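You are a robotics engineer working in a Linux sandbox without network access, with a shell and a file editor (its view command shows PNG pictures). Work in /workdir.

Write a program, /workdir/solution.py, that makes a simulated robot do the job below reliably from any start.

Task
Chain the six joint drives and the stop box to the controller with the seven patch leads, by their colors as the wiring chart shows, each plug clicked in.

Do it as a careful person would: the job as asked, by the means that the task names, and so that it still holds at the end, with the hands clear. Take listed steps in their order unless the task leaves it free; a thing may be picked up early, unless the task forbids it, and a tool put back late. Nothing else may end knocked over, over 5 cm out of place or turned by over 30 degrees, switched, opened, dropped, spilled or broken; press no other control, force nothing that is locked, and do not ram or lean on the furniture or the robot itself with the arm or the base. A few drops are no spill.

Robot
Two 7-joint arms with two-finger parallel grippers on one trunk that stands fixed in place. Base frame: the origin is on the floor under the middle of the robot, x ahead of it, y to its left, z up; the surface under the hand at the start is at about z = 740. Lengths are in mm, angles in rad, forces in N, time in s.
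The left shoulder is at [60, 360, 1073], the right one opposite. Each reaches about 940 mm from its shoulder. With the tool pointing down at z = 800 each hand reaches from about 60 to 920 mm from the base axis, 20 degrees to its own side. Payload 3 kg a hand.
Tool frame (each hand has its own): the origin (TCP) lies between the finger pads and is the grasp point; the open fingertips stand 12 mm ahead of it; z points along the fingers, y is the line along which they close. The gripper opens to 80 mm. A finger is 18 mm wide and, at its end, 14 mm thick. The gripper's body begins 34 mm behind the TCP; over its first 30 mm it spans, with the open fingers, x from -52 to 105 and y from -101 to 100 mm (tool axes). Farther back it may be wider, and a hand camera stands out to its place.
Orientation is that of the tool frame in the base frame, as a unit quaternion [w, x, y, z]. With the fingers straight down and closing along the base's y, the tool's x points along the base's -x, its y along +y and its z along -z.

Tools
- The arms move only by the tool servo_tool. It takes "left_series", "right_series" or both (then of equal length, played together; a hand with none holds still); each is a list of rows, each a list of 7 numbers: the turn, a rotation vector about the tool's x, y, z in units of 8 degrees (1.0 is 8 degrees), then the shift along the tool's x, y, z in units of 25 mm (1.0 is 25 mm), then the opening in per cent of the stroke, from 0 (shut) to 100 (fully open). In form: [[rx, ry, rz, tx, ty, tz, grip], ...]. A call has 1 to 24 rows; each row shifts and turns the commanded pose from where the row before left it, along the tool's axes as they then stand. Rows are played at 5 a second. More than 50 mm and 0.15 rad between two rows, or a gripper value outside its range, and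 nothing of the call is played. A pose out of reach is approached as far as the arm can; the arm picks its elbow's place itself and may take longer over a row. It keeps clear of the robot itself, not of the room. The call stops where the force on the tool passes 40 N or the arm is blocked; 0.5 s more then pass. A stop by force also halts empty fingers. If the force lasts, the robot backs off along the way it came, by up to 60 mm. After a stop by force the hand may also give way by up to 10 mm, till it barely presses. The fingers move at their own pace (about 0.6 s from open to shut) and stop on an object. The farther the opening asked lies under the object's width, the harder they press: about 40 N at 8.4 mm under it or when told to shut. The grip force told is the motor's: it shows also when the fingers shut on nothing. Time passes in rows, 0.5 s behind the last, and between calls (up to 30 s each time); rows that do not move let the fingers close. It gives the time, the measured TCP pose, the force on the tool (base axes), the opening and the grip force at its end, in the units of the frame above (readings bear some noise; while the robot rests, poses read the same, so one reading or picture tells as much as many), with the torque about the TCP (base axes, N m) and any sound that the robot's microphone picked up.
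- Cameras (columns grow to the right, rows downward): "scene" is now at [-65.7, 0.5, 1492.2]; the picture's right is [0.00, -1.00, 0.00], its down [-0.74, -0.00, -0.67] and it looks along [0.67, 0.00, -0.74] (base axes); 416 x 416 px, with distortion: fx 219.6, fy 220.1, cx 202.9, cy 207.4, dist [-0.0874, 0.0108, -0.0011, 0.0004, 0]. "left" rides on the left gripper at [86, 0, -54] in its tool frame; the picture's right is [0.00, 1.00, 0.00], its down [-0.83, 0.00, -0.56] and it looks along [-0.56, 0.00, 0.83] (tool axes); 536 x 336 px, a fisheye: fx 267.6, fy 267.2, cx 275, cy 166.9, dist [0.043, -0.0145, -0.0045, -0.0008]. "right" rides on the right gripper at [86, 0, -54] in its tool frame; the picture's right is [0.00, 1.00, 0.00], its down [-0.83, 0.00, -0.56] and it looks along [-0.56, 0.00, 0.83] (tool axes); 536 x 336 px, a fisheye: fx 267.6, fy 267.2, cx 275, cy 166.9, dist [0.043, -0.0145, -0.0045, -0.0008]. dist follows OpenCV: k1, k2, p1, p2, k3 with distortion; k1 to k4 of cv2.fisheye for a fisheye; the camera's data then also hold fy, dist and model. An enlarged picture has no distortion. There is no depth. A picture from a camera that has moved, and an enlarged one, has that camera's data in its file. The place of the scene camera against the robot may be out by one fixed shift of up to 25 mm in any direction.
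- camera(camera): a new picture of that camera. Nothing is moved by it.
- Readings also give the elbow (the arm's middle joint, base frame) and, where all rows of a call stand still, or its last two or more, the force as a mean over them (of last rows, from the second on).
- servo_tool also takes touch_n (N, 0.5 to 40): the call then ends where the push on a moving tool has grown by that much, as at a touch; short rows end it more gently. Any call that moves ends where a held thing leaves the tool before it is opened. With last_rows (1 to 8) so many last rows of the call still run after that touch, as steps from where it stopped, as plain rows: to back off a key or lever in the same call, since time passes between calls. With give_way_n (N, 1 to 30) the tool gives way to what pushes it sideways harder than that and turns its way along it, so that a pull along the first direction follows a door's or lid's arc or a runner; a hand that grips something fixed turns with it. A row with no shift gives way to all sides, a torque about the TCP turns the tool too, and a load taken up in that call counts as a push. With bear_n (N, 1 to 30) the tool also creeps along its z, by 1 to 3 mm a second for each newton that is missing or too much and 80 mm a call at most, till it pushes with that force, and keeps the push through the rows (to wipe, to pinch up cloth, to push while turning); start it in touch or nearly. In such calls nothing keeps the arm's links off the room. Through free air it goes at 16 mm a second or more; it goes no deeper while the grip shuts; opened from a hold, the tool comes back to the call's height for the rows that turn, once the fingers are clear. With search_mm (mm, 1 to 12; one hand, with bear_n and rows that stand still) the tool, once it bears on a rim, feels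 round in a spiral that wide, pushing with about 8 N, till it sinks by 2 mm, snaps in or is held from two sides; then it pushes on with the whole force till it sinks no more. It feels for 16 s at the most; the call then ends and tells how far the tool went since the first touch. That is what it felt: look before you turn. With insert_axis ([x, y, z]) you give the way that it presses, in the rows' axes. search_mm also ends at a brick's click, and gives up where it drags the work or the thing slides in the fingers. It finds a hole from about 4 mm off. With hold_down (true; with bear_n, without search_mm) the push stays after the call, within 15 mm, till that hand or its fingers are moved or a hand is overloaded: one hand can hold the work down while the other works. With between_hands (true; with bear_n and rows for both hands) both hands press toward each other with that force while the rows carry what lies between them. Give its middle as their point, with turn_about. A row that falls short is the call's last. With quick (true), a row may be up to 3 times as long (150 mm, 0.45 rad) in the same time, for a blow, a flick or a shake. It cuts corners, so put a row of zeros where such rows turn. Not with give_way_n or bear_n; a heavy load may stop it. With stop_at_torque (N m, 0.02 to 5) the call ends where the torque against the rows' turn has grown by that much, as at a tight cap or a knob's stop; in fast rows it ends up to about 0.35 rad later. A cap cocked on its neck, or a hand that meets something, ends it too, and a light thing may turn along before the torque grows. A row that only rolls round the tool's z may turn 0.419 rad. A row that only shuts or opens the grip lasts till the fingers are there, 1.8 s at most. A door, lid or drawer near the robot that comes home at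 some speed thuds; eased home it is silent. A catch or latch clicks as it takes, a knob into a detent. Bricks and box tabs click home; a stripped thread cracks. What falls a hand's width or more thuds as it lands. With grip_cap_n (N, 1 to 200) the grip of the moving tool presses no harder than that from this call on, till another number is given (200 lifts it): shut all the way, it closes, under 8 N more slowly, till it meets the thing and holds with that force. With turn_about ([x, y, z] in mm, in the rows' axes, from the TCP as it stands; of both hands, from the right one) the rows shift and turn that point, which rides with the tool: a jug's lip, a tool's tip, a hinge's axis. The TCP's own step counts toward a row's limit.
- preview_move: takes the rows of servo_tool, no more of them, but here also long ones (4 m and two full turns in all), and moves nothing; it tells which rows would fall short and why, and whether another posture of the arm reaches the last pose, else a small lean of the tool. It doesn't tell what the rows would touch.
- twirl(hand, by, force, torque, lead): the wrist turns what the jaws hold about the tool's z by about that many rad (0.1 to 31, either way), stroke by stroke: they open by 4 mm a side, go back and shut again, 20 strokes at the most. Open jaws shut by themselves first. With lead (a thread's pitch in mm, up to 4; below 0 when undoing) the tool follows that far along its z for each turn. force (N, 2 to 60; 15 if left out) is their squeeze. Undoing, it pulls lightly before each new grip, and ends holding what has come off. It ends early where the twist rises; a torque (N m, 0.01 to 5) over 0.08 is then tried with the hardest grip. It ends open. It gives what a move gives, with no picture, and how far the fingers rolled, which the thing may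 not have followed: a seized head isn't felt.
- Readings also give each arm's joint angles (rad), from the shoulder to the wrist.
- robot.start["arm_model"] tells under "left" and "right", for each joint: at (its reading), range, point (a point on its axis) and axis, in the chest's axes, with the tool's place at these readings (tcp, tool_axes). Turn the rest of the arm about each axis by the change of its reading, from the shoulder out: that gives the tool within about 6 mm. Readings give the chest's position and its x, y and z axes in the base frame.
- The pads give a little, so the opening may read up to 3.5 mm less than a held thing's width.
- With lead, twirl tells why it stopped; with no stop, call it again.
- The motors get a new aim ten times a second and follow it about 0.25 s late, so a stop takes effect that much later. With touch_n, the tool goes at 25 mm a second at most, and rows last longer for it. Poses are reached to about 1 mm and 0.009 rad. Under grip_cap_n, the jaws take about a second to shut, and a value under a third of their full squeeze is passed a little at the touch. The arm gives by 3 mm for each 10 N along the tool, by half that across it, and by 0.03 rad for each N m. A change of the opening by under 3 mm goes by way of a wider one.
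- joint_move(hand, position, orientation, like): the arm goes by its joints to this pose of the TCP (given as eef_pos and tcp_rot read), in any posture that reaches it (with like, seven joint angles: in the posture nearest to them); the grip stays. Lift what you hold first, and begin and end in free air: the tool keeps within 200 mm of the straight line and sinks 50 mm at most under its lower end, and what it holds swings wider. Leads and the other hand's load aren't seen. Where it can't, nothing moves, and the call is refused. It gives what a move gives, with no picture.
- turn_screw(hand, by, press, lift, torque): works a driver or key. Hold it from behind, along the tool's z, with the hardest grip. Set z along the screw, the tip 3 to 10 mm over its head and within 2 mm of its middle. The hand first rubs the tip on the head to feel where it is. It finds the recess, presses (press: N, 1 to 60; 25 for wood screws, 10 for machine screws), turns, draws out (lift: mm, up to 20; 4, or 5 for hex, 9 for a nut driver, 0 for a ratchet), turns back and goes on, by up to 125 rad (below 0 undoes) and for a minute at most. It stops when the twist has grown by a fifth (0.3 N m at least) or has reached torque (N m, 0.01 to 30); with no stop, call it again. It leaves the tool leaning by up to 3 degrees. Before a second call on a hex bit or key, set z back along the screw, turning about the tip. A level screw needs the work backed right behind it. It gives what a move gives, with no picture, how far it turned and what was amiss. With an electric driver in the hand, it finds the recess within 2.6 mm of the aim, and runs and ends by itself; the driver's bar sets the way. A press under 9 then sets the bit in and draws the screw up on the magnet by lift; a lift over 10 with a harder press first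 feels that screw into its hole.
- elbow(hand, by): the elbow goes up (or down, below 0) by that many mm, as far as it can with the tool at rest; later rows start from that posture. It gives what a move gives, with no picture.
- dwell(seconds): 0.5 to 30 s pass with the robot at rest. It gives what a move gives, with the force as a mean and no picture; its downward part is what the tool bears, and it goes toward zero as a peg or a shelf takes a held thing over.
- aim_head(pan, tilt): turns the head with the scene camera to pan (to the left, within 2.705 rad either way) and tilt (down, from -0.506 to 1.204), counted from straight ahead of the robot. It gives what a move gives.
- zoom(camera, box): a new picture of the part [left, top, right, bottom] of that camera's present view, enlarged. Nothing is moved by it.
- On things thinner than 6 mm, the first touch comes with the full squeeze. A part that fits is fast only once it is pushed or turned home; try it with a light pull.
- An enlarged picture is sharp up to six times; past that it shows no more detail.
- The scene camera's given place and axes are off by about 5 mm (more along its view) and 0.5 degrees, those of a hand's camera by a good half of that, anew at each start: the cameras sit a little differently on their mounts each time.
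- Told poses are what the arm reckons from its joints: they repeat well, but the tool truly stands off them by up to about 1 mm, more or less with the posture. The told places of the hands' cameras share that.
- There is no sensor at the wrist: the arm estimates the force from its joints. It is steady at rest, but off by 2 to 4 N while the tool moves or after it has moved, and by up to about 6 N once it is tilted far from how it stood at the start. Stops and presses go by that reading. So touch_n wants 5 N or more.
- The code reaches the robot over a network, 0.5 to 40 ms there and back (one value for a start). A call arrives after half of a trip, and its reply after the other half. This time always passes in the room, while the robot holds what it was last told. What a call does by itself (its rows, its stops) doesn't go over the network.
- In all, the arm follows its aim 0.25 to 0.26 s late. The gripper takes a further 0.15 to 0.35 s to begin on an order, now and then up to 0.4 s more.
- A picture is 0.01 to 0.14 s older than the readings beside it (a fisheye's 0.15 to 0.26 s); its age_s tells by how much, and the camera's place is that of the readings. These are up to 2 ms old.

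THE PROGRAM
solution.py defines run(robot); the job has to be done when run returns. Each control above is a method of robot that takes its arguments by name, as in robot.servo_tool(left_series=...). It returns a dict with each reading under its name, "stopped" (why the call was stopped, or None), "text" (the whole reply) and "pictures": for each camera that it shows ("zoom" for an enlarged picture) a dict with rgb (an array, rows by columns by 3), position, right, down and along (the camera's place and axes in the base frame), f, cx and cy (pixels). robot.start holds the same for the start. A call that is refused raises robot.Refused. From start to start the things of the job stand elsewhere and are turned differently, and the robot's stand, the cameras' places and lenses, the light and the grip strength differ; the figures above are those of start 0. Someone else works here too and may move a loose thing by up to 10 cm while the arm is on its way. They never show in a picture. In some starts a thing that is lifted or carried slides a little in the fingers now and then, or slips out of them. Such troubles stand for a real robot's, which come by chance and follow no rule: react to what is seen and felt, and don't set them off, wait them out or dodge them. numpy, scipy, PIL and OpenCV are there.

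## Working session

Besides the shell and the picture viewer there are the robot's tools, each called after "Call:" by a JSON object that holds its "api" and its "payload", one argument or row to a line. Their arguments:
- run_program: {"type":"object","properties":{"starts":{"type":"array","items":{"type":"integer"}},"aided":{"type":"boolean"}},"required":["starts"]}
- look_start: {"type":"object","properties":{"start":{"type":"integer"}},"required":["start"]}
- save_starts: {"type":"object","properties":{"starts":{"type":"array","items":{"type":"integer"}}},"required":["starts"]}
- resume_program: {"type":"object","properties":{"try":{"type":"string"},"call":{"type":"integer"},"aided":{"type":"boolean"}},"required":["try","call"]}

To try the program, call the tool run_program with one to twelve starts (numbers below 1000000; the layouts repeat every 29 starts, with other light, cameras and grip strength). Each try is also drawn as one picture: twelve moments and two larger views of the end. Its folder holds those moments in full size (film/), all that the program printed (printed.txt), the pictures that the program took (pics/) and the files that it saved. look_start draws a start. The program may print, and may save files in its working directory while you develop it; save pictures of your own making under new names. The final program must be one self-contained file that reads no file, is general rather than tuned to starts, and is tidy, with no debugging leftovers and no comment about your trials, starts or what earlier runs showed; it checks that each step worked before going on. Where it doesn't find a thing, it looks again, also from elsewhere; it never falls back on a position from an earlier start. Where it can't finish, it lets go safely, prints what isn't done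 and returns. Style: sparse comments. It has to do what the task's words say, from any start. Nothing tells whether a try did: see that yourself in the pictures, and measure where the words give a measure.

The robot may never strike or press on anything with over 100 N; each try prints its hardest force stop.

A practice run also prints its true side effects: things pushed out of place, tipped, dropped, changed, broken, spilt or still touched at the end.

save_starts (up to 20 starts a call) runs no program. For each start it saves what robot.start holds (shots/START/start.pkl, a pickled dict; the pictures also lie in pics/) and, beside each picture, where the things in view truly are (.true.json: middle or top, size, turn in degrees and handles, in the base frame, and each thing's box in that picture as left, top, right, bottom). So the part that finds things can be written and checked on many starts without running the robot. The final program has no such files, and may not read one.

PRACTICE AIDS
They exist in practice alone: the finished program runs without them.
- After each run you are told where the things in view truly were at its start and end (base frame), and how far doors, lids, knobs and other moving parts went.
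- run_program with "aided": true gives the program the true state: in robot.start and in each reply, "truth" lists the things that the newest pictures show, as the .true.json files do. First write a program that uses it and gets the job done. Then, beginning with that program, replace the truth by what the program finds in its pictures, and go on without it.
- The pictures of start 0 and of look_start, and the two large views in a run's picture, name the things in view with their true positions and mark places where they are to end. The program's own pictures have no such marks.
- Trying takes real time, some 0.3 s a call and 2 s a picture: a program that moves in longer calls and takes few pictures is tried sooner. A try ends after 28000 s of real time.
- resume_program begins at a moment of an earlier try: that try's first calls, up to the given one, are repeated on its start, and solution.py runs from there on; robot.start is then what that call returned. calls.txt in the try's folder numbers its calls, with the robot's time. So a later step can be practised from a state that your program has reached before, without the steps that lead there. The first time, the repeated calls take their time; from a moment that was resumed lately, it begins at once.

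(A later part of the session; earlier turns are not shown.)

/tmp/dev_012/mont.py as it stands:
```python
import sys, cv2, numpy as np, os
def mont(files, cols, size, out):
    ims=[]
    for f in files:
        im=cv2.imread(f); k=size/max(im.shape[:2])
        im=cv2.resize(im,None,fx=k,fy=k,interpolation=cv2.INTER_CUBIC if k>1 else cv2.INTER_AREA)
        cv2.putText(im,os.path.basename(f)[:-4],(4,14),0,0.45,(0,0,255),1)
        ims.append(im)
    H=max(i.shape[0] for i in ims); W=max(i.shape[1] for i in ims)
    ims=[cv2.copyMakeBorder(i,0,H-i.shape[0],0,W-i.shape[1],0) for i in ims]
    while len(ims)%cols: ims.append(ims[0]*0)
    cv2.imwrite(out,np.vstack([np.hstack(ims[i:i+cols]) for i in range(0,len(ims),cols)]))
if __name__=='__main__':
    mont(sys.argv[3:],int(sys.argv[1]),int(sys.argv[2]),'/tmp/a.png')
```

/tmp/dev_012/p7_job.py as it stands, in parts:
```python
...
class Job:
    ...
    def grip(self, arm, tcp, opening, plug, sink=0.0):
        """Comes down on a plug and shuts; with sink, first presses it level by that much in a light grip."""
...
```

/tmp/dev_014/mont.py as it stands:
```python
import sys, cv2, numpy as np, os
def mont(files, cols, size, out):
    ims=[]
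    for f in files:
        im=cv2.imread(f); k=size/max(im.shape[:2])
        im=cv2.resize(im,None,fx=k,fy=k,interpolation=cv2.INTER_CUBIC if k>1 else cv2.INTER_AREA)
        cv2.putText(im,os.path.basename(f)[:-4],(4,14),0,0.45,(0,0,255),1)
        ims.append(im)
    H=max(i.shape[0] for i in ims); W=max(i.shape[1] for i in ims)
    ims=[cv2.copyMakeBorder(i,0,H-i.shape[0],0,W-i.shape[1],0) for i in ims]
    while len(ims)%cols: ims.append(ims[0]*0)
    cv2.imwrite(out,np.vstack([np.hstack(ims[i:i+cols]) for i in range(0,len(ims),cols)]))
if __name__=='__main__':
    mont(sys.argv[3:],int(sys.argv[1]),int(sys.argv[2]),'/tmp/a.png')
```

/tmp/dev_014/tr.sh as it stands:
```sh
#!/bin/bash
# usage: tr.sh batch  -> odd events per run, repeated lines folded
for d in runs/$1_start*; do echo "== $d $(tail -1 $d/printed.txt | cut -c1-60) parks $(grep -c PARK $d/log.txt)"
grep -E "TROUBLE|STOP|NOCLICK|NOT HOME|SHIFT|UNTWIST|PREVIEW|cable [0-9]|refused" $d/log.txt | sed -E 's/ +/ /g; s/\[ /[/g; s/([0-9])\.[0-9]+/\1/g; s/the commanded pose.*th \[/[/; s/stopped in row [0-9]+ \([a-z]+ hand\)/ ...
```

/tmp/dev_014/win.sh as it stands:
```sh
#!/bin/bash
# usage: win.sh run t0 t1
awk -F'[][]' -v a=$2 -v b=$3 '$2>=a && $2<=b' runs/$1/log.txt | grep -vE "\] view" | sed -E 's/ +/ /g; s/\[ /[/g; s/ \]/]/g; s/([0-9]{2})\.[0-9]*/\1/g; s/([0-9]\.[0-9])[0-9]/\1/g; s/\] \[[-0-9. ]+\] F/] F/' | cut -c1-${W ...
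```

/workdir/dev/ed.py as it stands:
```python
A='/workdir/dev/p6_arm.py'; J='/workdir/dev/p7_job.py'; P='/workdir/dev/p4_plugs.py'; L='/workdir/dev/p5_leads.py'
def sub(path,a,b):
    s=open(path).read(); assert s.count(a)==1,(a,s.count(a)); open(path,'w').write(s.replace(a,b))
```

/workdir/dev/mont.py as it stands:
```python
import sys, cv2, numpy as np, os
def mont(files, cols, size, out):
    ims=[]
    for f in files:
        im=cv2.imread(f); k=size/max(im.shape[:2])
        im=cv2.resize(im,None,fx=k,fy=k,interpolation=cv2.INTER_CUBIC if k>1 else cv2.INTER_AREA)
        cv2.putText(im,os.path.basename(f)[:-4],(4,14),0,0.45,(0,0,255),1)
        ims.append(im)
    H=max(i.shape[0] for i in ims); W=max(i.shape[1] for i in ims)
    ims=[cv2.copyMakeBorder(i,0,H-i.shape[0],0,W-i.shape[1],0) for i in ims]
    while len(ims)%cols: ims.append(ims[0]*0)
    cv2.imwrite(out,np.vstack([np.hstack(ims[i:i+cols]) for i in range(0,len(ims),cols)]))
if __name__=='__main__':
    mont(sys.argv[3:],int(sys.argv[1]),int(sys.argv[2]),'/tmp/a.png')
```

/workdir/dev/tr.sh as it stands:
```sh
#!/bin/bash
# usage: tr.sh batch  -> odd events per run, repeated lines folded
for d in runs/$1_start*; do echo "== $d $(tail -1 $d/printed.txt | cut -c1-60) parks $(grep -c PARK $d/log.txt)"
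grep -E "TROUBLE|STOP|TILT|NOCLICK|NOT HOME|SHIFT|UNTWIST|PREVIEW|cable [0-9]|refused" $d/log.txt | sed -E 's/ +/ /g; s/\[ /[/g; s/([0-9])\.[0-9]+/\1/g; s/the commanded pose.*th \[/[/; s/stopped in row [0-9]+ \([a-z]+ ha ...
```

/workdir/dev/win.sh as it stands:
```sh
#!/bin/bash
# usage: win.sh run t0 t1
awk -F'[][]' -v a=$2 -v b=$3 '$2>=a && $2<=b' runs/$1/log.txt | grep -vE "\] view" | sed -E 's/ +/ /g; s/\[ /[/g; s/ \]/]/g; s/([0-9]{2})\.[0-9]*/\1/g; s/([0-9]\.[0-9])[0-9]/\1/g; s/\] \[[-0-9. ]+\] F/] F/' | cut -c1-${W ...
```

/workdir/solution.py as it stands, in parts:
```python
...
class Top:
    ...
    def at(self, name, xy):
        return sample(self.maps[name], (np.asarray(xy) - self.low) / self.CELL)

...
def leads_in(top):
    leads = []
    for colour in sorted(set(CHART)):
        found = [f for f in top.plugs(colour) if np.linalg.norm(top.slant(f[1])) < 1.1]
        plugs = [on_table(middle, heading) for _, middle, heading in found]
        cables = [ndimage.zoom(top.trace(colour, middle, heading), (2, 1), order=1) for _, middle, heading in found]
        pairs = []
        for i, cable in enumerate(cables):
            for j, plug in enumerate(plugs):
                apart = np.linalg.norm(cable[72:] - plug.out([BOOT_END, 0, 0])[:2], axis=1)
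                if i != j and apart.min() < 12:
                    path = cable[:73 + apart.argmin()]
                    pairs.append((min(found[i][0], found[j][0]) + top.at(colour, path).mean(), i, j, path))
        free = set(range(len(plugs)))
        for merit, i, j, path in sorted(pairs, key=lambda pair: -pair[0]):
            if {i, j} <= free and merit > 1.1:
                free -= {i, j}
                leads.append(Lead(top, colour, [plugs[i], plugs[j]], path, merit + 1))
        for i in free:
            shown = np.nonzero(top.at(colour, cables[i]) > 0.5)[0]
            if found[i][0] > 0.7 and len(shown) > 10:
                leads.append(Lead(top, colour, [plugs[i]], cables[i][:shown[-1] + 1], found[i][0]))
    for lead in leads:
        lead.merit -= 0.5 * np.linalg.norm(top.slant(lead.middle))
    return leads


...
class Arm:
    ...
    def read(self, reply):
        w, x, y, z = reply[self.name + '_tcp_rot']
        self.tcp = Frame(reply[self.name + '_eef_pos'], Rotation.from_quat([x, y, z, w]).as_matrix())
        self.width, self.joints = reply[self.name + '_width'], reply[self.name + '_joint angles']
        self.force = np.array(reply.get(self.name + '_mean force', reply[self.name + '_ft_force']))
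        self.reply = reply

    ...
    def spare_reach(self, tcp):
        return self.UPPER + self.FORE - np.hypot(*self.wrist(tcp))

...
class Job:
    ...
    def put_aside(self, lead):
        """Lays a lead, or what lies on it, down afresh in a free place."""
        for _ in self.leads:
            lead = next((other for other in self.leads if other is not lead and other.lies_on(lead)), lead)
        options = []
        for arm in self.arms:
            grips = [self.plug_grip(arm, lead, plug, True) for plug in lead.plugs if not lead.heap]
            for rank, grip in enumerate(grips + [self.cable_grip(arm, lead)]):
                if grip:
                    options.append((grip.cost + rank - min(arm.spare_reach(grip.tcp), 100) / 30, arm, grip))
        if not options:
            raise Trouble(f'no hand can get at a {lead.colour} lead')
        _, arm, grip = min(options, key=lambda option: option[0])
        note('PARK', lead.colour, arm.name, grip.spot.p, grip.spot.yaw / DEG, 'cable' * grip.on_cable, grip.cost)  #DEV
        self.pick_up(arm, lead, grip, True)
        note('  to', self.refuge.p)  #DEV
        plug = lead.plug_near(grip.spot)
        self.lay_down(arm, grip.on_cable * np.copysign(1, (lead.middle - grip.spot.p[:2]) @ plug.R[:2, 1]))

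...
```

```bash
cd /workdir; python3 - <<'E'
exec(open('/workdir/dev/ed.py').read())
sub(L,"""            shown = np.nonzero(top.at(colour, cables[i]) > 0.5)[0]
""","""            bare = np.cumsum(top.at('seen', cables[i]) - top.at('any', cables[i]) > 0.7)
            shown = np.nonzero((top.at(colour, cables[i]) > 0.5) & (bare < 8))[0]
""")
sub(J,"""                if grip:
                    options.append((grip.cost + rank - min(arm.spare_reach(grip.tcp), 100) / 30, arm, grip))
""","""                if grip:
                    cost = grip.cost + rank + 16 * (len(lead.plugs) < 2 and not grip.on_cable)
                    options.append((cost - min(arm.spare_reach(grip.tcp), 100) / 30, arm, grip))
""")
E
python3 dev/build.py dev; python3 -c "import ast;ast.parse(open('solution.py').read())"; grep -n "^def run" solution.py; cat dev/build.py; rm -rf /tmp/dev_017; cp -r dev /tmp/dev_017
```

```text
1427 lines
1358:def run(robot):
import sys,glob,re
mode=sys.argv[1] if len(sys.argv)>1 else 'dev'
s=''.join(open(f).read() for f in sorted(glob.glob('/workdir/dev/p[0-9]_*.py')))
if mode=='final':
    s=''.join(l for l in s.splitlines(True) if not l.rstrip().endswith('#DEV'))
else:
    s+=open('/workdir/dev/devtools.py').read()
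    for extra in sys.argv[2:]: s+='\n\n'+open(extra).read()
open('/workdir/solution.py','w').write(s)
compile(s,'solution.py','exec'); print(len(s.splitlines()),'lines')
```

Call:
{"api": "run_program", "payload": {
  "starts": [317,314,312,301,308,304,290,292,296,298,299,300]
}}

```text
start 317: the program ran to its end; ended at 544 s after 372 calls; force stops 0; side effects: none; picture: runs/017_start317/film.png
truly, at the start (base frame, mm): red patch lead middle [622.0, 76.0, 743.0]; red plug middle [694.0, 102.0, 747.0], turned -97.0 degrees; red plug middle [688.0, 53.0, 747.0], turned -97.0 degrees; blue patch lead middle [524.0, 268.0, 743.0]; blue plug middle [596.0, 282.0, 747.0], turned -99.0 degrees; blue plug middle [589.0, 233.0, 747.0], turned -99.0 degrees; blue patch lead middle [513.0, -50.0, 743.0]; blue plug middle [579.0, -16.0, 747.0], turned -82.0 degrees; blue plug middle [585.0, -65.0, 747.0], turned -82.0 degrees; blue patch lead middle [577.0, -214.0, 745.0]; blue plug middle [647.0, -229.0, 748.0], turned -122.0 degrees; blue plug middle [626.0, -268.0, 747.0], turned -118.0 degrees; yellow patch lead middle [526.0, 391.0, 743.0]; yellow plug middle [600.0, 384.0, 747.0], turned -116.0 degrees; yellow plug middle [578.0, 339.0, 747.0], turned -116.0 degrees; yellow patch lead middle [549.0, 140.0, 743.0]
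truly, at the end (base frame, mm): red patch lead middle [662.0, 322.0, 788.0]; red plug middle [730.0, 362.0, 792.0], turned -89.0 degrees; red plug middle [730.0, 296.0, 793.0], turned -90.0 degrees; blue patch lead middle [660.0, 47.0, 787.0]; blue plug middle [730.0, 70.0, 792.0], turned -90.0 degrees; blue plug middle [730.0, 24.0, 793.0], turned -90.0 degrees; blue patch lead middle [660.0, 223.0, 788.0]; blue plug middle [730.0, 249.0, 792.0], turned -89.0 degrees; blue plug middle [730.0, 197.0, 793.0], turned -90.0 degrees; blue patch lead middle [661.0, 135.0, 787.0]; blue plug middle [730.0, 157.0, 792.0], turned -90.0 degrees; blue plug middle [730.0, 110.0, 793.0], turned -90.0 degrees; yellow patch lead middle [660.0, -125.0, 788.0]; yellow plug middle [730.0, -102.0, 792.0], turned -90.0 degrees; yellow plug middle [730.0, -148.0, 793.0], turned -90.0 degrees; yellow patch lead middle [660.0, -211.0, 787.0]
All seven leads are clicked in.

start 314: the program ran to its end; ended at 656 s after 446 calls; force stops 0; side effects: none; picture: runs/017_start314/film.png
truly, at the start (base frame, mm): red patch lead middle [522.0, 17.0, 743.0]; red plug middle [576.0, 63.0, 747.0], turned -70.0 degrees; red plug middle [594.0, 28.0, 747.0], turned -63.0 degrees; blue patch lead middle [615.0, 240.0, 743.0]; blue plug middle [684.0, 266.0, 747.0], turned -89.0 degrees; blue plug middle [685.0, 216.0, 747.0], turned -89.0 degrees; blue patch lead middle [624.0, -117.0, 743.0]; blue plug middle [672.0, -62.0, 747.0], turned -61.0 degrees; blue plug middle [697.0, -105.0, 747.0], turned -61.0 degrees; blue patch lead middle [568.0, -297.0, 763.0]; blue plug middle [631.0, -327.0, 754.0], turned 156.0 degrees; blue plug middle [619.0, -340.0, 749.0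], turned -35.0 degrees; yellow patch lead middle [519.0, 320.0, 743.0]; yellow plug middle [581.0, 360.0, 747.0], turned -78.0 degrees; yellow plug middle [592.0, 311.0, 747.0], turned -78.0 degrees; yellow patch lead middle [582.0, 116.0, 743.0]
truly, at the end (base frame, mm): red patch lead middle [661.0, 328.0, 788.0]; red plug middle [730.0, 362.0, 792.0], turned -89.0 degrees; red plug middle [730.0, 295.0, 793.0], turned -90.0 degrees; blue patch lead middle [660.0, 133.0, 788.0]; blue plug middle [730.0, 156.0, 792.0], turned -90.0 degrees; blue plug middle [730.0, 110.0, 793.0], turned -90.0 degrees; blue patch lead middle [660.0, 223.0, 788.0]; blue plug middle [730.0, 249.0, 792.0], turned -90.0 degrees; blue plug middle [730.0, 196.0, 793.0], turned -90.0 degrees; blue patch lead middle [660.0, 47.0, 788.0]; blue plug middle [730.0, 70.0, 792.0], turned -90.0 degrees; blue plug middle [730.0, 24.0, 793.0], turned -90.0 degrees; yellow patch lead middle [660.0, -126.0, 788.0]; yellow plug middle [730.0, -102.0, 792.0], turned -90.0 degrees; yellow plug middle [730.0, -148.0, 792.0], turned -90.0 degrees; yellow patch lead middle [660.0, -211.0, 788.0]
All seven leads are clicked in.

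start 312: the program ran to its end; ended at 616 s after 421 calls; force stops 0; side effects: none; picture: runs/017_start312/film.png
truly, at the start (base frame, mm): red patch lead middle [673.0, 13.0, 743.0]; red plug middle [741.0, 40.0, 747.0], turned -88.0 degrees; red plug middle [742.0, -10.0, 747.0], turned -88.0 degrees; blue patch lead middle [549.0, 224.0, 743.0]; blue plug middle [616.0, 216.0, 747.0], turned -117.0 degrees; blue plug middle [613.0, 189.0, 747.0], turned -101.0 degrees; blue patch lead middle [561.0, -119.0, 743.0]; blue plug middle [619.0, -74.0, 747.0], turned -72.0 degrees; blue plug middle [635.0, -122.0, 747.0], turned -72.0 degrees; blue patch lead middle [582.0, -270.0, 743.0]; blue plug middle [654.0, -287.0, 747.0], turned -123.0 degrees; blue plug middle [627.0, -329.0, 747.0], turned -122.0 degrees; yellow patch lead middle [563.0, 293.0, 743.0]; yellow plug middle [626.0, 336.0, 747.0], turned -74.0 degrees; yellow plug middle [634.0, 289.0, 747.0], turned -72.0 degrees; yellow patch lead middle [668.0, 155.0, 743.0]
truly, at the end (base frame, mm): red patch lead middle [711.0, 278.0, 788.0]; red plug middle [780.0, 312.0, 792.0], turned -89.0 degrees; red plug middle [780.0, 246.0, 793.0], turned -90.0 degrees; blue patch lead middle [710.0, -3.0, 788.0]; blue plug middle [780.0, 20.0, 792.0], turned -90.0 degrees; blue plug middle [780.0, -26.0, 793.0], turned -90.0 degrees; blue patch lead middle [711.0, 172.0, 788.0]; blue plug middle [780.0, 199.0, 792.0], turned -89.0 degrees; blue plug middle [780.0, 146.0, 793.0], turned -90.0 degrees; blue patch lead middle [710.0, 83.0, 788.0]; blue plug middle [780.0, 106.0, 792.0], turned -90.0 degrees; blue plug middle [780.0, 60.0, 793.0], turned -90.0 degrees; yellow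 patch lead middle [710.0, -175.0, 787.0]; yellow plug middle [780.0, -151.0, 792.0], turned -90.0 degrees; yellow plug middle [780.0, -198.0, 793.0], turned -90.0 degrees; yellow patch lead middle [711.0, -262.0, 786.0]
All seven leads are clicked in.

start 301: the program ran to its end; ended at 577 s after 398 calls; force stops 0; side effects: none; picture: runs/017_start301/film.png
truly, at the start (base frame, mm): red patch lead middle [615.0, -116.0, 743.0]; red plug middle [675.0, -72.0, 747.0], turned -74.0 degrees; red plug middle [689.0, -120.0, 747.0], turned -74.0 degrees; blue patch lead middle [685.0, 116.0, 743.0]; blue plug middle [756.0, 137.0, 747.0], turned -94.0 degrees; blue plug middle [753.0, 87.0, 747.0], turned -94.0 degrees; blue patch lead middle [680.0, -207.0, 743.0]; blue plug middle [751.0, -189.0, 747.0], turned -95.0 degrees; blue plug middle [746.0, -238.0, 747.0], turned -95.0 degrees; blue patch lead middle [684.0, -477.0, 743.0]; blue plug middle [734.0, -423.0, 747.0], turned -62.0 degrees; blue plug middle [757.0, -467.0, 747.0], turned -62.0 degrees; yellow patch lead middle [645.0, 236.0, 743.0]; yellow plug middle [719.0, 242.0, 747.0], turned -106.0 degrees; yellow plug middle [705.0, 193.0, 747.0], turned -106.0 degrees; yellow patch lead middle [589.0, 42.0, 743.0]
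truly, at the end (base frame, mm): red patch lead middle [711.0, 178.0, 788.0]; red plug middle [780.0, 212.0, 792.0], turned -90.0 degrees; red plug middle [780.0, 145.0, 793.0], turned -90.0 degrees; blue patch lead middle [711.0, 73.0, 788.0]; blue plug middle [780.0, 99.0, 792.0], turned -90.0 degrees; blue plug middle [780.0, 46.0, 793.0], turned -90.0 degrees; blue patch lead middle [710.0, -17.0, 788.0]; blue plug middle [780.0, 6.0, 792.0], turned -90.0 degrees; blue plug middle [780.0, -40.0, 793.0], turned -90.0 degrees; blue patch lead middle [710.0, -103.0, 788.0]; blue plug middle [780.0, -80.0, 792.0], turned -89.0 degrees; blue plug middle [780.0, -126.0, 793.0], turned -90.0 degrees; yellow patch lead middle [710.0, -361.0, 788.0]; yellow plug middle [780.0, -338.0, 792.0], turned -90.0 degrees; yellow plug middle [780.0, -384.0, 793.0], turned -90.0 degrees; yellow patch lead middle [710.0, -275.0, 788.0]
All seven leads are clicked in.

start 308: the program ran to its end; ended at 529 s after 372 calls; force stops 0; side effects: none; picture: runs/017_start308/film.png
truly, at the start (base frame, mm): red patch lead middle [601.0, -79.0, 743.0]; red plug middle [659.0, -34.0, 747.0], turned -72.0 degrees; red plug middle [675.0, -81.0, 747.0], turned -72.0 degrees; blue patch lead middle [637.0, 106.0, 743.0]; blue plug middle [704.0, 115.0, 747.0], turned -91.0 degrees; blue plug middle [703.0, 65.0, 747.0], turned -91.0 degrees; blue patch lead middle [634.0, -186.0, 743.0]; blue plug middle [702.0, -156.0, 747.0], turned -85.0 degrees; blue plug middle [706.0, -206.0, 747.0], turned -85.0 degrees; blue patch lead middle [628.0, -421.0, 743.0]; blue plug middle [690.0, -381.0, 747.0], turned -77.0 degrees; blue plug middle [702.0, -429.0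, 747.0], turned -77.0 degrees; yellow patch lead middle [527.0, 287.0, 743.0]; yellow plug middle [598.0, 311.0, 747.0], turned -91.0 degrees; yellow plug middle [597.0, 261.0, 747.0], turned -91.0 degrees; yellow patch lead middle [518.0, 92.0, 743.0]
truly, at the end (base frame, mm): red patch lead middle [661.0, 228.0, 788.0]; red plug middle [730.0, 262.0, 792.0], turned -90.0 degrees; red plug middle [730.0, 195.0, 793.0], turned -90.0 degrees; blue patch lead middle [664.0, -39.0, 788.0]; blue plug middle [730.0, -30.0, 792.0], turned -90.0 degrees; blue plug middle [730.0, -76.0, 793.0], turned -90.0 degrees; blue patch lead middle [661.0, 123.0, 788.0]; blue plug middle [730.0, 149.0, 792.0], turned -90.0 degrees; blue plug middle [730.0, 96.0, 793.0], turned -90.0 degrees; blue patch lead middle [661.0, 34.0, 787.0]; blue plug middle [730.0, 56.0, 792.0], turned -90.0 degrees; blue plug middle [730.0, 10.0, 792.0], turned -90.0 degrees; yellow patch lead middle [660.0, -225.0, 787.0]; yellow plug middle [730.0, -202.0, 792.0], turned -90.0 degrees; yellow plug middle [730.0, -248.0, 793.0], turned -90.0 degrees; yellow patch lead middle [661.0, -311.0, 786.0]
All seven leads are clicked in.

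start 304: the program ran to its end; ended at 587 s after 401 calls; force stops 0; side effects: none; picture: runs/017_start304/film.png
truly, at the start (base frame, mm): red patch lead middle [628.0, -193.0, 743.0]; red plug middle [692.0, -177.0, 747.0], turned -84.0 degrees; red plug middle [697.0, -227.0, 747.0], turned -84.0 degrees; blue patch lead middle [493.0, 36.0, 743.0]; blue plug middle [565.0, 52.0, 747.0], turned -97.0 degrees; blue plug middle [559.0, 2.0, 747.0], turned -97.0 degrees; blue patch lead middle [542.0, -280.0, 743.0]; blue plug middle [587.0, -223.0, 747.0], turned -58.0 degrees; blue plug middle [614.0, -265.0, 747.0], turned -58.0 degrees; blue patch lead middle [513.0, -412.0, 743.0]; blue plug middle [585.0, -425.0, 747.0], turned -120.0 degrees; blue plug middle [560.0, -468.0, 747.0], turned -120.0 degrees; yellow patch lead middle [575.0, 212.0, 743.0]; yellow plug middle [650.0, 211.0, 747.0], turned -111.0 degrees; yellow plug middle [632.0, 164.0, 747.0], turned -111.0 degrees; yellow patch lead middle [599.0, -9.0, 744.0]
truly, at the end (base frame, mm): red patch lead middle [664.0, 141.0, 788.0]; red plug middle [730.0, 162.0, 792.0], turned -89.0 degrees; red plug middle [730.0, 95.0, 792.0], turned -90.0 degrees; blue patch lead middle [661.0, -152.0, 788.0]; blue plug middle [730.0, -130.0, 792.0], turned -90.0 degrees; blue plug middle [730.0, -176.0, 793.0], turned -90.0 degrees; blue patch lead middle [661.0, 23.0, 788.0]; blue plug middle [730.0, 49.0, 792.0], turned -89.0 degrees; blue plug middle [730.0, -3.0, 793.0], turned -90.0 degrees; blue patch lead middle [660.0, -66.0, 787.0]; blue plug middle [730.0, -44.0, 791.0], turned -90.0 degrees; blue plug middle [730.0, -90.0, 793.0], turned -90.0 degrees; yellow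 patch lead middle [660.0, -326.0, 788.0]; yellow plug middle [730.0, -302.0, 792.0], turned -90.0 degrees; yellow plug middle [730.0, -348.0, 793.0], turned -90.0 degrees; yellow patch lead middle [673.0, -437.0, 788.0]
All seven leads are clicked in.

start 290: the program ran to its end; ended at 626 s after 416 calls; force stops 0; side effects: none; picture: runs/017_start290/film.png
truly, at the start (base frame, mm): red patch lead middle [573.0, 53.0, 743.0]; red plug middle [644.0, 70.0, 747.0], turned -97.0 degrees; red plug middle [638.0, 20.0, 747.0], turned -97.0 degrees; blue patch lead middle [584.0, 254.0, 743.0]; blue plug middle [652.0, 282.0, 747.0], turned -87.0 degrees; blue plug middle [655.0, 232.0, 747.0], turned -87.0 degrees; blue patch lead middle [596.0, -54.0, 743.0]; blue plug middle [664.0, -26.0, 747.0], turned -87.0 degrees; blue plug middle [666.0, -76.0, 747.0], turned -87.0 degrees; blue patch lead middle [650.0, -264.0, 743.0]; blue plug middle [724.0, -267.0, 747.0], turned -112.0 degrees; blue plug middle [705.0, -313.0, 747.0], turned -112.0 degrees; yellow patch lead middle [660.0, 354.0, 743.0]; yellow plug middle [714.0, 405.0, 747.0], turned -66.0 degrees; yellow plug middle [734.0, 359.0, 747.0], turned -66.0 degrees; yellow patch lead middle [663.0, 84.0, 745.0]
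truly, at the end (base frame, mm): red patch lead middle [711.0, 328.0, 788.0]; red plug middle [780.0, 362.0, 792.0], turned -89.0 degrees; red plug middle [780.0, 295.0, 793.0], turned -90.0 degrees; blue patch lead middle [710.0, 134.0, 788.0]; blue plug middle [780.0, 156.0, 792.0], turned -90.0 degrees; blue plug middle [780.0, 110.0, 793.0], turned -90.0 degrees; blue patch lead middle [711.0, 223.0, 788.0]; blue plug middle [780.0, 249.0, 792.0], turned -90.0 degrees; blue plug middle [780.0, 196.0, 793.0], turned -90.0 degrees; blue patch lead middle [710.0, 47.0, 788.0]; blue plug middle [780.0, 70.0, 792.0], turned -90.0 degrees; blue plug middle [780.0, 24.0, 793.0], turned -90.0 degrees; yellow patch lead middle [710.0, -40.0, 785.0]; yellow plug middle [780.0, -16.0, 792.0], turned -89.0 degrees; yellow plug middle [780.0, -62.0, 792.0], turned -89.0 degrees; yellow patch lead middle [723.0, -99.0, 790.0]
All seven leads are clicked in.

start 292: the program ran to its end; ended at 645 s after 437 calls; force stops 0; side effects: none; picture: runs/017_start292/film.png
truly, at the start (base frame, mm): red patch lead middle [600.0, -41.0, 743.0]; red plug middle [668.0, -14.0, 747.0], turned -89.0 degrees; red plug middle [670.0, -64.0, 747.0], turned -88.0 degrees; blue patch lead middle [603.0, 174.0, 743.0]; blue plug middle [676.0, 165.0, 747.0], turned -117.0 degrees; blue plug middle [654.0, 120.0, 747.0], turned -116.0 degrees; blue patch lead middle [572.0, -133.0, 744.0]; blue plug middle [645.0, -122.0, 747.0], turned -101.0 degrees; blue plug middle [635.0, -171.0, 747.0], turned -101.0 degrees; blue patch lead middle [624.0, -306.0, 743.0]; blue plug middle [697.0, -318.0, 747.0], turned -119.0 degrees; blue plug middle [672.0, -362.0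, 747.0], turned -119.0 degrees; yellow patch lead middle [658.0, 258.0, 743.0]; yellow plug middle [731.0, 276.0, 747.0], turned -96.0 degrees; yellow plug middle [725.0, 226.0, 747.0], turned -96.0 degrees; yellow patch lead middle [677.0, 21.0, 743.0]
truly, at the end (base frame, mm): red patch lead middle [711.0, 229.0, 788.0]; red plug middle [780.0, 262.0, 792.0], turned -90.0 degrees; red plug middle [780.0, 195.0, 793.0], turned -90.0 degrees; blue patch lead middle [711.0, 123.0, 787.0]; blue plug middle [780.0, 149.0, 792.0], turned -90.0 degrees; blue plug middle [780.0, 96.0, 792.0], turned -90.0 degrees; blue patch lead middle [711.0, -52.0, 788.0]; blue plug middle [780.0, -30.0, 792.0], turned -90.0 degrees; blue plug middle [780.0, -75.0, 793.0], turned -90.0 degrees; blue patch lead middle [711.0, 33.0, 787.0]; blue plug middle [780.0, 56.0, 792.0], turned -90.0 degrees; blue plug middle [780.0, 10.0, 792.0], turned -90.0 degrees; yellow patch lead middle [710.0, -139.0, 787.0]; yellow plug middle [780.0, -116.0, 792.0], turned -90.0 degrees; yellow plug middle [780.0, -161.0, 793.0], turned -90.0 degrees; yellow patch lead middle [712.0, -214.0, 788.0]
All seven leads are clicked in.

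start 296: the program ran to its end; ended at 668 s after 474 calls; force stops 0; side effects: none; picture: runs/017_start296/film.png
truly, at the start (base frame, mm): red patch lead middle [647.0, -122.0, 752.0]; red plug middle [707.0, -82.0, 747.0], turned -75.0 degrees; red plug middle [719.0, -130.0, 747.0], turned -75.0 degrees; blue patch lead middle [676.0, 63.0, 743.0]; blue plug middle [743.0, 93.0, 747.0], turned -85.0 degrees; blue plug middle [747.0, 43.0, 747.0], turned -85.0 degrees; blue patch lead middle [678.0, -259.0, 743.0]; blue plug middle [747.0, -233.0, 747.0], turned -89.0 degrees; blue plug middle [748.0, -283.0, 747.0], turned -89.0 degrees; blue patch lead middle [647.0, -390.0, 743.0]; blue plug middle [721.0, -391.0, 747.0], turned -110.0 degrees; blue plug middle [703.0, -438.0, 747.0], turned -110.0 degrees; yellow patch lead middle [666.0, 164.0, 743.0]; yellow plug middle [731.0, 201.0, 747.0], turned -81.0 degrees; yellow plug middle [739.0, 151.0, 747.0], turned -81.0 degrees; yellow patch lead middle [547.0, -85.0, 743.0]
truly, at the end (base frame, mm): red patch lead middle [712.0, 179.0, 795.0]; red plug middle [780.0, 212.0, 792.0], turned -90.0 degrees; red plug middle [780.0, 145.0, 793.0], turned -90.0 degrees; blue patch lead middle [711.0, 73.0, 787.0]; blue plug middle [780.0, 99.0, 792.0], turned -90.0 degrees; blue plug middle [780.0, 46.0, 792.0], turned -90.0 degrees; blue patch lead middle [711.0, -102.0, 788.0]; blue plug middle [780.0, -80.0, 792.0], turned -90.0 degrees; blue plug middle [780.0, -126.0, 793.0], turned -90.0 degrees; blue patch lead middle [711.0, -16.0, 788.0]; blue plug middle [780.0, 6.0, 792.0], turned -90.0 degrees; blue plug middle [780.0, -40.0, 793.0], turned -90.0 degrees; yellow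 patch lead middle [710.0, -189.0, 787.0]; yellow plug middle [780.0, -166.0, 792.0], turned -90.0 degrees; yellow plug middle [780.0, -212.0, 793.0], turned -90.0 degrees; yellow patch lead middle [710.0, -275.0, 787.0]
All seven leads are clicked in.

start 298: the program ran to its end; ended at 537 s after 372 calls; force stops 0; side effects: none; picture: runs/017_start298/film.png
truly, at the start (base frame, mm): red patch lead middle [607.0, -53.0, 743.0]; red plug middle [673.0, -20.0, 747.0], turned -83.0 degrees; red plug middle [679.0, -69.0, 747.0], turned -83.0 degrees; blue patch lead middle [619.0, 148.0, 743.0]; blue plug middle [685.0, 182.0, 747.0], turned -82.0 degrees; blue plug middle [691.0, 132.0, 747.0], turned -82.0 degrees; blue patch lead middle [578.0, -127.0, 743.0]; blue plug middle [651.0, -118.0, 747.0], turned -103.0 degrees; blue plug middle [640.0, -167.0, 747.0], turned -103.0 degrees; blue patch lead middle [538.0, -374.0, 743.0]; blue plug middle [590.0, -321.0, 747.0], turned -64.0 degrees; blue plug middle [611.0, -367.0, 747.0], turned -64.0 degrees; yellow patch lead middle [609.0, 285.0, 743.0]; yellow plug middle [682.0, 295.0, 747.0], turned -102.0 degrees; yellow plug middle [672.0, 247.0, 747.0], turned -102.0 degrees; yellow patch lead middle [525.0, 62.0, 743.0]
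truly, at the end (base frame, mm): red patch lead middle [661.0, 228.0, 788.0]; red plug middle [730.0, 262.0, 792.0], turned -90.0 degrees; red plug middle [730.0, 195.0, 792.0], turned -90.0 degrees; blue patch lead middle [660.0, 33.0, 787.0]; blue plug middle [730.0, 56.0, 792.0], turned -90.0 degrees; blue plug middle [730.0, 10.0, 793.0], turned -90.0 degrees; blue patch lead middle [661.0, 123.0, 788.0]; blue plug middle [730.0, 149.0, 792.0], turned -89.0 degrees; blue plug middle [730.0, 96.0, 793.0], turned -90.0 degrees; blue patch lead middle [661.0, -52.0, 788.0]; blue plug middle [730.0, -30.0, 792.0], turned -90.0 degrees; blue plug middle [730.0, -76.0, 793.0], turned -90.0 degrees; yellow patch lead middle [660.0, -312.0, 788.0]; yellow plug middle [730.0, -288.0, 792.0], turned -89.0 degrees; yellow plug middle [730.0, -334.0, 793.0], turned -90.0 degrees; yellow patch lead middle [660.0, -226.0, 788.0]
All seven leads are clicked in.

start 299: the program ran to its end; ended at 542 s after 372 calls; force stops 0; side effects: none; picture: runs/017_start299/film.png
truly, at the start (base frame, mm): red patch lead middle [634.0, -75.0, 743.0]; red plug middle [704.0, -44.0, 747.0], turned -96.0 degrees; red plug middle [699.0, -94.0, 747.0], turned -96.0 degrees; blue patch lead middle [623.0, 84.0, 743.0]; blue plug middle [695.0, 67.0, 747.0], turned -123.0 degrees; blue plug middle [668.0, 25.0, 747.0], turned -123.0 degrees; blue patch lead middle [628.0, -266.0, 743.0]; blue plug middle [692.0, -230.0, 747.0], turned -80.0 degrees; blue plug middle [700.0, -279.0, 747.0], turned -80.0 degrees; blue patch lead middle [623.0, -430.0, 743.0]; blue plug middle [693.0, -454.0, 747.0], turned -129.0 degrees; blue plug middle [662.0, -493.0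, 747.0], turned -129.0 degrees; yellow patch lead middle [544.0, 187.0, 743.0]; yellow plug middle [616.0, 205.0, 747.0], turned -96.0 degrees; yellow plug middle [610.0, 155.0, 747.0], turned -96.0 degrees; yellow patch lead middle [525.0, -49.0, 743.0]
truly, at the end (base frame, mm): red patch lead middle [663.0, 118.0, 789.0]; red plug middle [730.0, 162.0, 792.0], turned -90.0 degrees; red plug middle [730.0, 95.0, 793.0], turned -90.0 degrees; blue patch lead middle [661.0, -153.0, 788.0]; blue plug middle [730.0, -130.0, 792.0], turned -89.0 degrees; blue plug middle [730.0, -176.0, 793.0], turned -90.0 degrees; blue patch lead middle [661.0, 23.0, 787.0]; blue plug middle [730.0, 49.0, 792.0], turned -89.0 degrees; blue plug middle [730.0, -4.0, 792.0], turned -90.0 degrees; blue patch lead middle [661.0, -66.0, 788.0]; blue plug middle [730.0, -44.0, 792.0], turned -90.0 degrees; blue plug middle [730.0, -90.0, 793.0], turned -90.0 degrees; yellow patch lead middle [660.0, -326.0, 787.0]; yellow plug middle [730.0, -302.0, 792.0], turned -90.0 degrees; yellow plug middle [730.0, -348.0, 792.0], turned -90.0 degrees; yellow patch lead middle [660.0, -411.0, 788.0]
All seven leads are clicked in.

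start 300: the program ran to its end; ended at 547 s after 372 calls; force stops 0; side effects: none; picture: runs/017_start300/film.png
truly, at the start (base frame, mm): red patch lead middle [680.0, -85.0, 743.0]; red plug middle [753.0, -74.0, 747.0], turned -102.0 degrees; red plug middle [742.0, -123.0, 747.0], turned -102.0 degrees; blue patch lead middle [647.0, 66.0, 743.0]; blue plug middle [717.0, 88.0, 747.0], turned -92.0 degrees; blue plug middle [716.0, 38.0, 747.0], turned -92.0 degrees; blue patch lead middle [598.0, -259.0, 743.0]; blue plug middle [665.0, -229.0, 747.0], turned -86.0 degrees; blue plug middle [669.0, -279.0, 747.0], turned -86.0 degrees; blue patch lead middle [644.0, -455.0, 743.0]; blue plug middle [705.0, -414.0, 747.0], turned -75.0 degrees; blue plug middle [717.0, -462.0, 747.0], turned -75.0 degrees; yellow patch lead middle [676.0, 165.0, 743.0]; yellow plug middle [727.0, 219.0, 747.0], turned -64.0 degrees; yellow plug middle [749.0, 175.0, 747.0], turned -63.0 degrees; yellow patch lead middle [574.0, -32.0, 743.0]
truly, at the end (base frame, mm): red patch lead middle [712.0, 129.0, 787.0]; red plug middle [780.0, 162.0, 792.0], turned -90.0 degrees; red plug middle [780.0, 95.0, 792.0], turned -90.0 degrees; blue patch lead middle [710.0, -152.0, 788.0]; blue plug middle [780.0, -130.0, 792.0], turned -90.0 degrees; blue plug middle [780.0, -175.0, 793.0], turned -90.0 degrees; blue patch lead middle [711.0, 23.0, 787.0]; blue plug middle [780.0, 49.0, 792.0], turned -90.0 degrees; blue plug middle [780.0, -3.0, 793.0], turned -90.0 degrees; blue patch lead middle [711.0, -66.0, 788.0]; blue plug middle [780.0, -44.0, 792.0], turned -90.0 degrees; blue plug middle [780.0, -89.0, 793.0], turned -90.0 degrees; yellow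 patch lead middle [710.0, -411.0, 788.0]; yellow plug middle [780.0, -388.0, 792.0], turned -90.0 degrees; yellow plug middle [780.0, -434.0, 793.0], turned -90.0 degrees; yellow patch lead middle [710.0, -325.0, 788.0]
All seven leads are clicked in.
```

```bash
cd /workdir; N=12 W=130 dev/tr.sh 017; ls runs/017_start290 runs/017_start290/film | head -40 | tr '\n' ' '
```

```text
== runs/017_start290 All seven leads are clicked in. parks 5
== runs/017_start292 All seven leads are clicked in. parks 6
[327] PARK blue right [-197 -375 -45. ] -16 cable 14
== runs/017_start296 All seven leads are clicked in. parks 4
[341] TROUBLE the plug sits badly in the fingers
[633] held [-4 -0 13] lean 52 room 4 TILT 4
== runs/017_start298 All seven leads are clicked in. parks 3
== runs/017_start299 All seven leads are clicked in. parks 3
== runs/017_start300 All seven leads are clicked in. parks 3
== runs/017_start301 All seven leads are clicked in. parks 3
[452] TROUBLE the held plug was not seen well
== runs/017_start304 All seven leads are clicked in. parks 4
[47] right STOP : the held thing left the tool; the commanded pose is now the measured one [584 -225 869] [0 -1 -0] w 0 
[47] TROUBLE the right hand did not arrive (: the held thing left the tool; the commanded pose is now the measured one)
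[66] TROUBLE the fingers have no room at the blue plug
[470] right STOP : the held thing left the tool; the commanded pose is now the measured one [684 -348 803] [0 -1 0] w 0 
[470] TROUBLE the right hand did not arrive (: the held thing left the tool; the commanded pose is now the measured one)
[498] held [-1 0 15] lean 43 room 7 TILT 0
[555] held [-1 0 12] lean 47 room 5 TILT 2
== runs/017_start308 All seven leads are clicked in. parks 3
== runs/017_start312 All seven leads are clicked in. parks 4
[219] TROUBLE the fingers have no room at the blue plug
[338] PARK blue left [-230 -113 -45. ] -5 cable 14
== runs/017_start314 All seven leads are clicked in. parks 5
[289] PREVIEW left hand would fall short: row 3, 4, 5, 6, 7 (row 3: joint 5, 6 at its end (1 is at the shoulder); short by 77 mm a
[290] swing refused it found no way there; nothing moved
[291] TROUBLE the left hand did not arrive (out of reach)
[370] PARK blue right [-161 -672 -45. ] 150 cable 14
== runs/017_start317 All seven leads are clicked in. parks 3
[132] held [-2 -0. 12] lean 45 room 4 TILT 1
runs/017_start290: calls.txt film film.png fit009.jpg fit012.jpg fit015.jpg fit018.jpg fit019.jpg fit020.jpg fit021.jpg fit024.jpg fit025.jpg fit026.jpg fit027.jpg fit030.jpg fit033.jpg fit034.jpg fit035.jpg fit036.jpg fit039.jpg fit042.jpg fit043.jpg fit044.jpg fit045.jpg fit048.jpg fit049.jpg fit050.jpg fit051.jpg fit054.jpg fit055.jpg fit056.jpg fit057.jpg fit060.jpg fit061.jpg fit062.jpg fit063.jpg fit064.jpg fit065.jpg fit066.jpg 
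```

View /workdir/runs/017_start290/film.png

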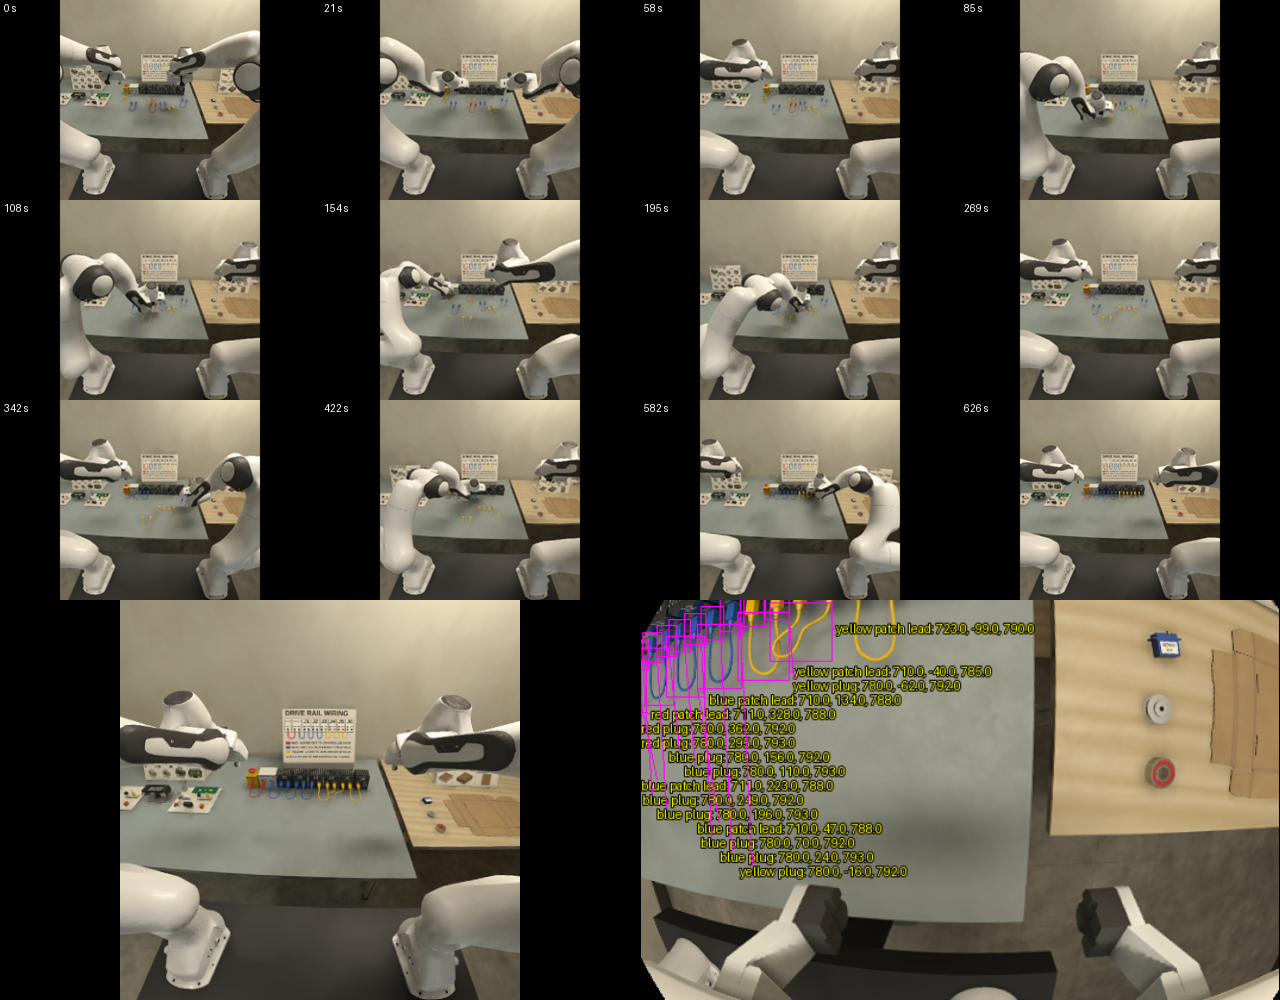

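```bash
cd /workdir; ls runs/017_start290/survey*.png | head -12 | xargs python3 dev/mont.py 3 420; grep -E "survey|PARK|LEAD" runs/017_start290/log.txt | cut -c1-170; W=170 dev/win.sh 017_start314 278 300
```

```text
[  32.7] survey 8 y2(-79,42,24) b2(-142,-80,1) y2(-77,-267,9) r2(-147,-292,-5) b2(-128,-388,3) y2(-212,-473,28) b2(-69,-629,-23) over: []
[  32.7] PARK blue left [-141.94  -80.    -45.  ] 1.38  0.00
[  64.5] survey 11 y2(-79,42,24) b2(-186,-111,1) y2(-77,-267,9) r2(-148,-292,-5) b2(-129,-388,3) y2(-212,-473,28) b2(-70,-629,-23) over: []
[  64.5] PARK yellow left [-79.26  42.32 -45.  ] 24.04  0.00
[  98.6] survey 14 b2(-186,-111,1) y2(-323,-231,2) y2(-77,-267,8) r2(-147,-292,-4) b2(-128,-388,3) y2(-212,-473,28) b2(-69,-630,-23) over: []
[  98.6] PARK red left [-153.93 -341.68  -45.  ] -6.15  0.00
[ 131.2] survey 17 r2(-182,-1,-5) b2(-186,-111,1) y2(-323,-231,2) y2(-77,-267,8) b2(-129,-388,3) y2(-212,-473,28) b2(-70,-630,-23) over: []
[ 131.2] LEAD 0 red left [-181.67   -0.67  -45.  ] -5.29
[ 181.7] survey 23 b2(-185,-111,1) y2(-323,-231,2) y2(-77,-267,9) b2(-128,-388,3) y2(-212,-473,28) b2(-69,-630,-23) over: []
[ 181.7] LEAD 1 blue left [-128.27 -388.3   -45.  ] 3.38
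[ 241.3] survey 29 b2(-185,-111,1) y2(-322,-231,2) y2(-76,-267,8) y2(-212,-473,28) b2(-70,-630,-23) over: []
[ 241.3] PARK yellow left [ -76.27 -266.92  -45.  ] 8.35  0.00
[ 274.5] survey 32 b2(-185,-111,1) y2(-322,-231,1) y2(-183,-379,2) y2(-212,-473,28) b2(-69,-629,-23) over: []
[ 274.5] LEAD 2 blue left [-185.27 -111.44  -45.  ] 0.56
[ 336.8] survey 38 y2(-323,-231,1) y2(-183,-380,1) y2(-212,-473,28) b2(-69,-630,-23) over: []
[ 336.8] PARK blue right [ -87.89 -676.12  -45.  ] -24.24  0.00
[ 371.0] survey 41 b2(-184,-97,9) y2(-322,-232,2) y2(-183,-379,2) y2(-212,-473,28) over: []
[ 371.0] LEAD 3 blue left [-184.37  -96.55  -45.  ] 8.76
[ 433.1] survey 47 y2(-322,-232,2) y2(-183,-380,1) y2(-212,-473,28) over: []
[ 433.1] LEAD 4 yellow right [-322.45 -231.52  -45.  ] 1.60
[ 496.5] survey 53 y2(-183,-380,1) y2(-212,-474,27) over: []
[ 496.5] LEAD 5 yellow right [-183.44 -379.94  -45.  ] 0.77
[ 555.2] survey 59 y2(-212,-473,28) over: []
[ 555.2] LEAD 6 yellow right [-211.7  -473.13  -45.  ] 28.12
[279] left at [480 350 861] err [1.0 1.2 0.9] F [-0.1 1.2 -1.9] w 33 j [0.2 0.1 -0.4 2.6 -1.7 -0.1 -1.5] 
[279] fit 33 q 1.0 world [558 369 746] ypr [1.6 -1.2 0.5]
[279] grip plan 0.0 [555 369 756] 34 cable False yaw 1.5 lean 22 room 2.5
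[281] left at [555 369 778] err [0.8 0.2 1.9] F [2.1 0.9 0.3] w 33 j [-0.2 0.5 0.0 2.2 -2.1 -0.0 -1.2] 
[283] left at [555 369 756] err [1.4 1.1 0.6] F [1.9 2.2 -1.2] w 33 j [-0.3 0.5 0.1 2.1 -2.1 0.0 -1.1] 
[284] left opening 0 w 15 F [1.4 1.8 -1.2] None
[286] left at [555 369 951] err [0.5 0.2 1.1] F [1.2 1. -1.2] w 15 j [0.8 0.3 -1.1 2.1 -2.3 -0.5 -0.7] 
[288] right swing [540 -500 1129] 1.0 [0.0 -0.3 -0.2 2.4 -0.3 0.7 -2.7] None
[289] right at [540 -500 1130] err [0.1 0. 0.6] F [-0.8 -1.2 -0.6] w 79 j [0.0 -0.3 -0.2 2.4 -0.3 0.7 -2.7] 
[289] PREVIEW left hand would fall short: row 3, 4, 5, 6, 7 (row 3: joint 5, 6 at its end (1 is at the shoulder); short by 77 mm and 0.05 rad; another posture of the arm 
[290] left at [555 369 991] err [0.1 1.0 0.9] F [0.9 0.6 -2.8] w 15 j [0.5 0.2 -0.6 2.0 -2.8 -0.5 -0.2] 
[290] swing refused it found no way there; nothing moved
[291] left at [683 156 951] err [-128 213 40] F [0.7 1.3 -2.] w 15 j [0.5 0.2 -0.6 2.0 -2.8 -0.5 -0.2] 
[291] TROUBLE the left hand did not arrive (out of reach)
[293] left at [577 371 819] err [0.5 -0.1 0.4] F [1.3 0.9 -0.4] w 15 j [0.1 0.5 -0.3 2.0 -2.3 -0.2 -0.8] 
[295] left at [557 371 767] err [1.5 0.1 0.3] F [0.3 0.1 0.] w 15 j [-0.1 0.5 -0.0 2.1 -2.4 -0.1 -0.9] 
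[296] left at [557 371 759] err [0.6 -0.1 0.0] F [0.4 0.7 0.] w 15 j [-0.1 0.6 0.0 2.1 -2.4 -0.0 -0.8] 
[297] left opening 28 w 28 F [0.5 0.8 0.1] None
[298] left at [542 371 804] err [0.0 -0.0 0.0] F [2. 0.1 -3.1] w 28 j [-0.0 0.4 -0.1 2.2 -2.3 -0.1 -0.9] 
[299] left opening 41 w 41 F [1.3 0.1 -2.2] None
```

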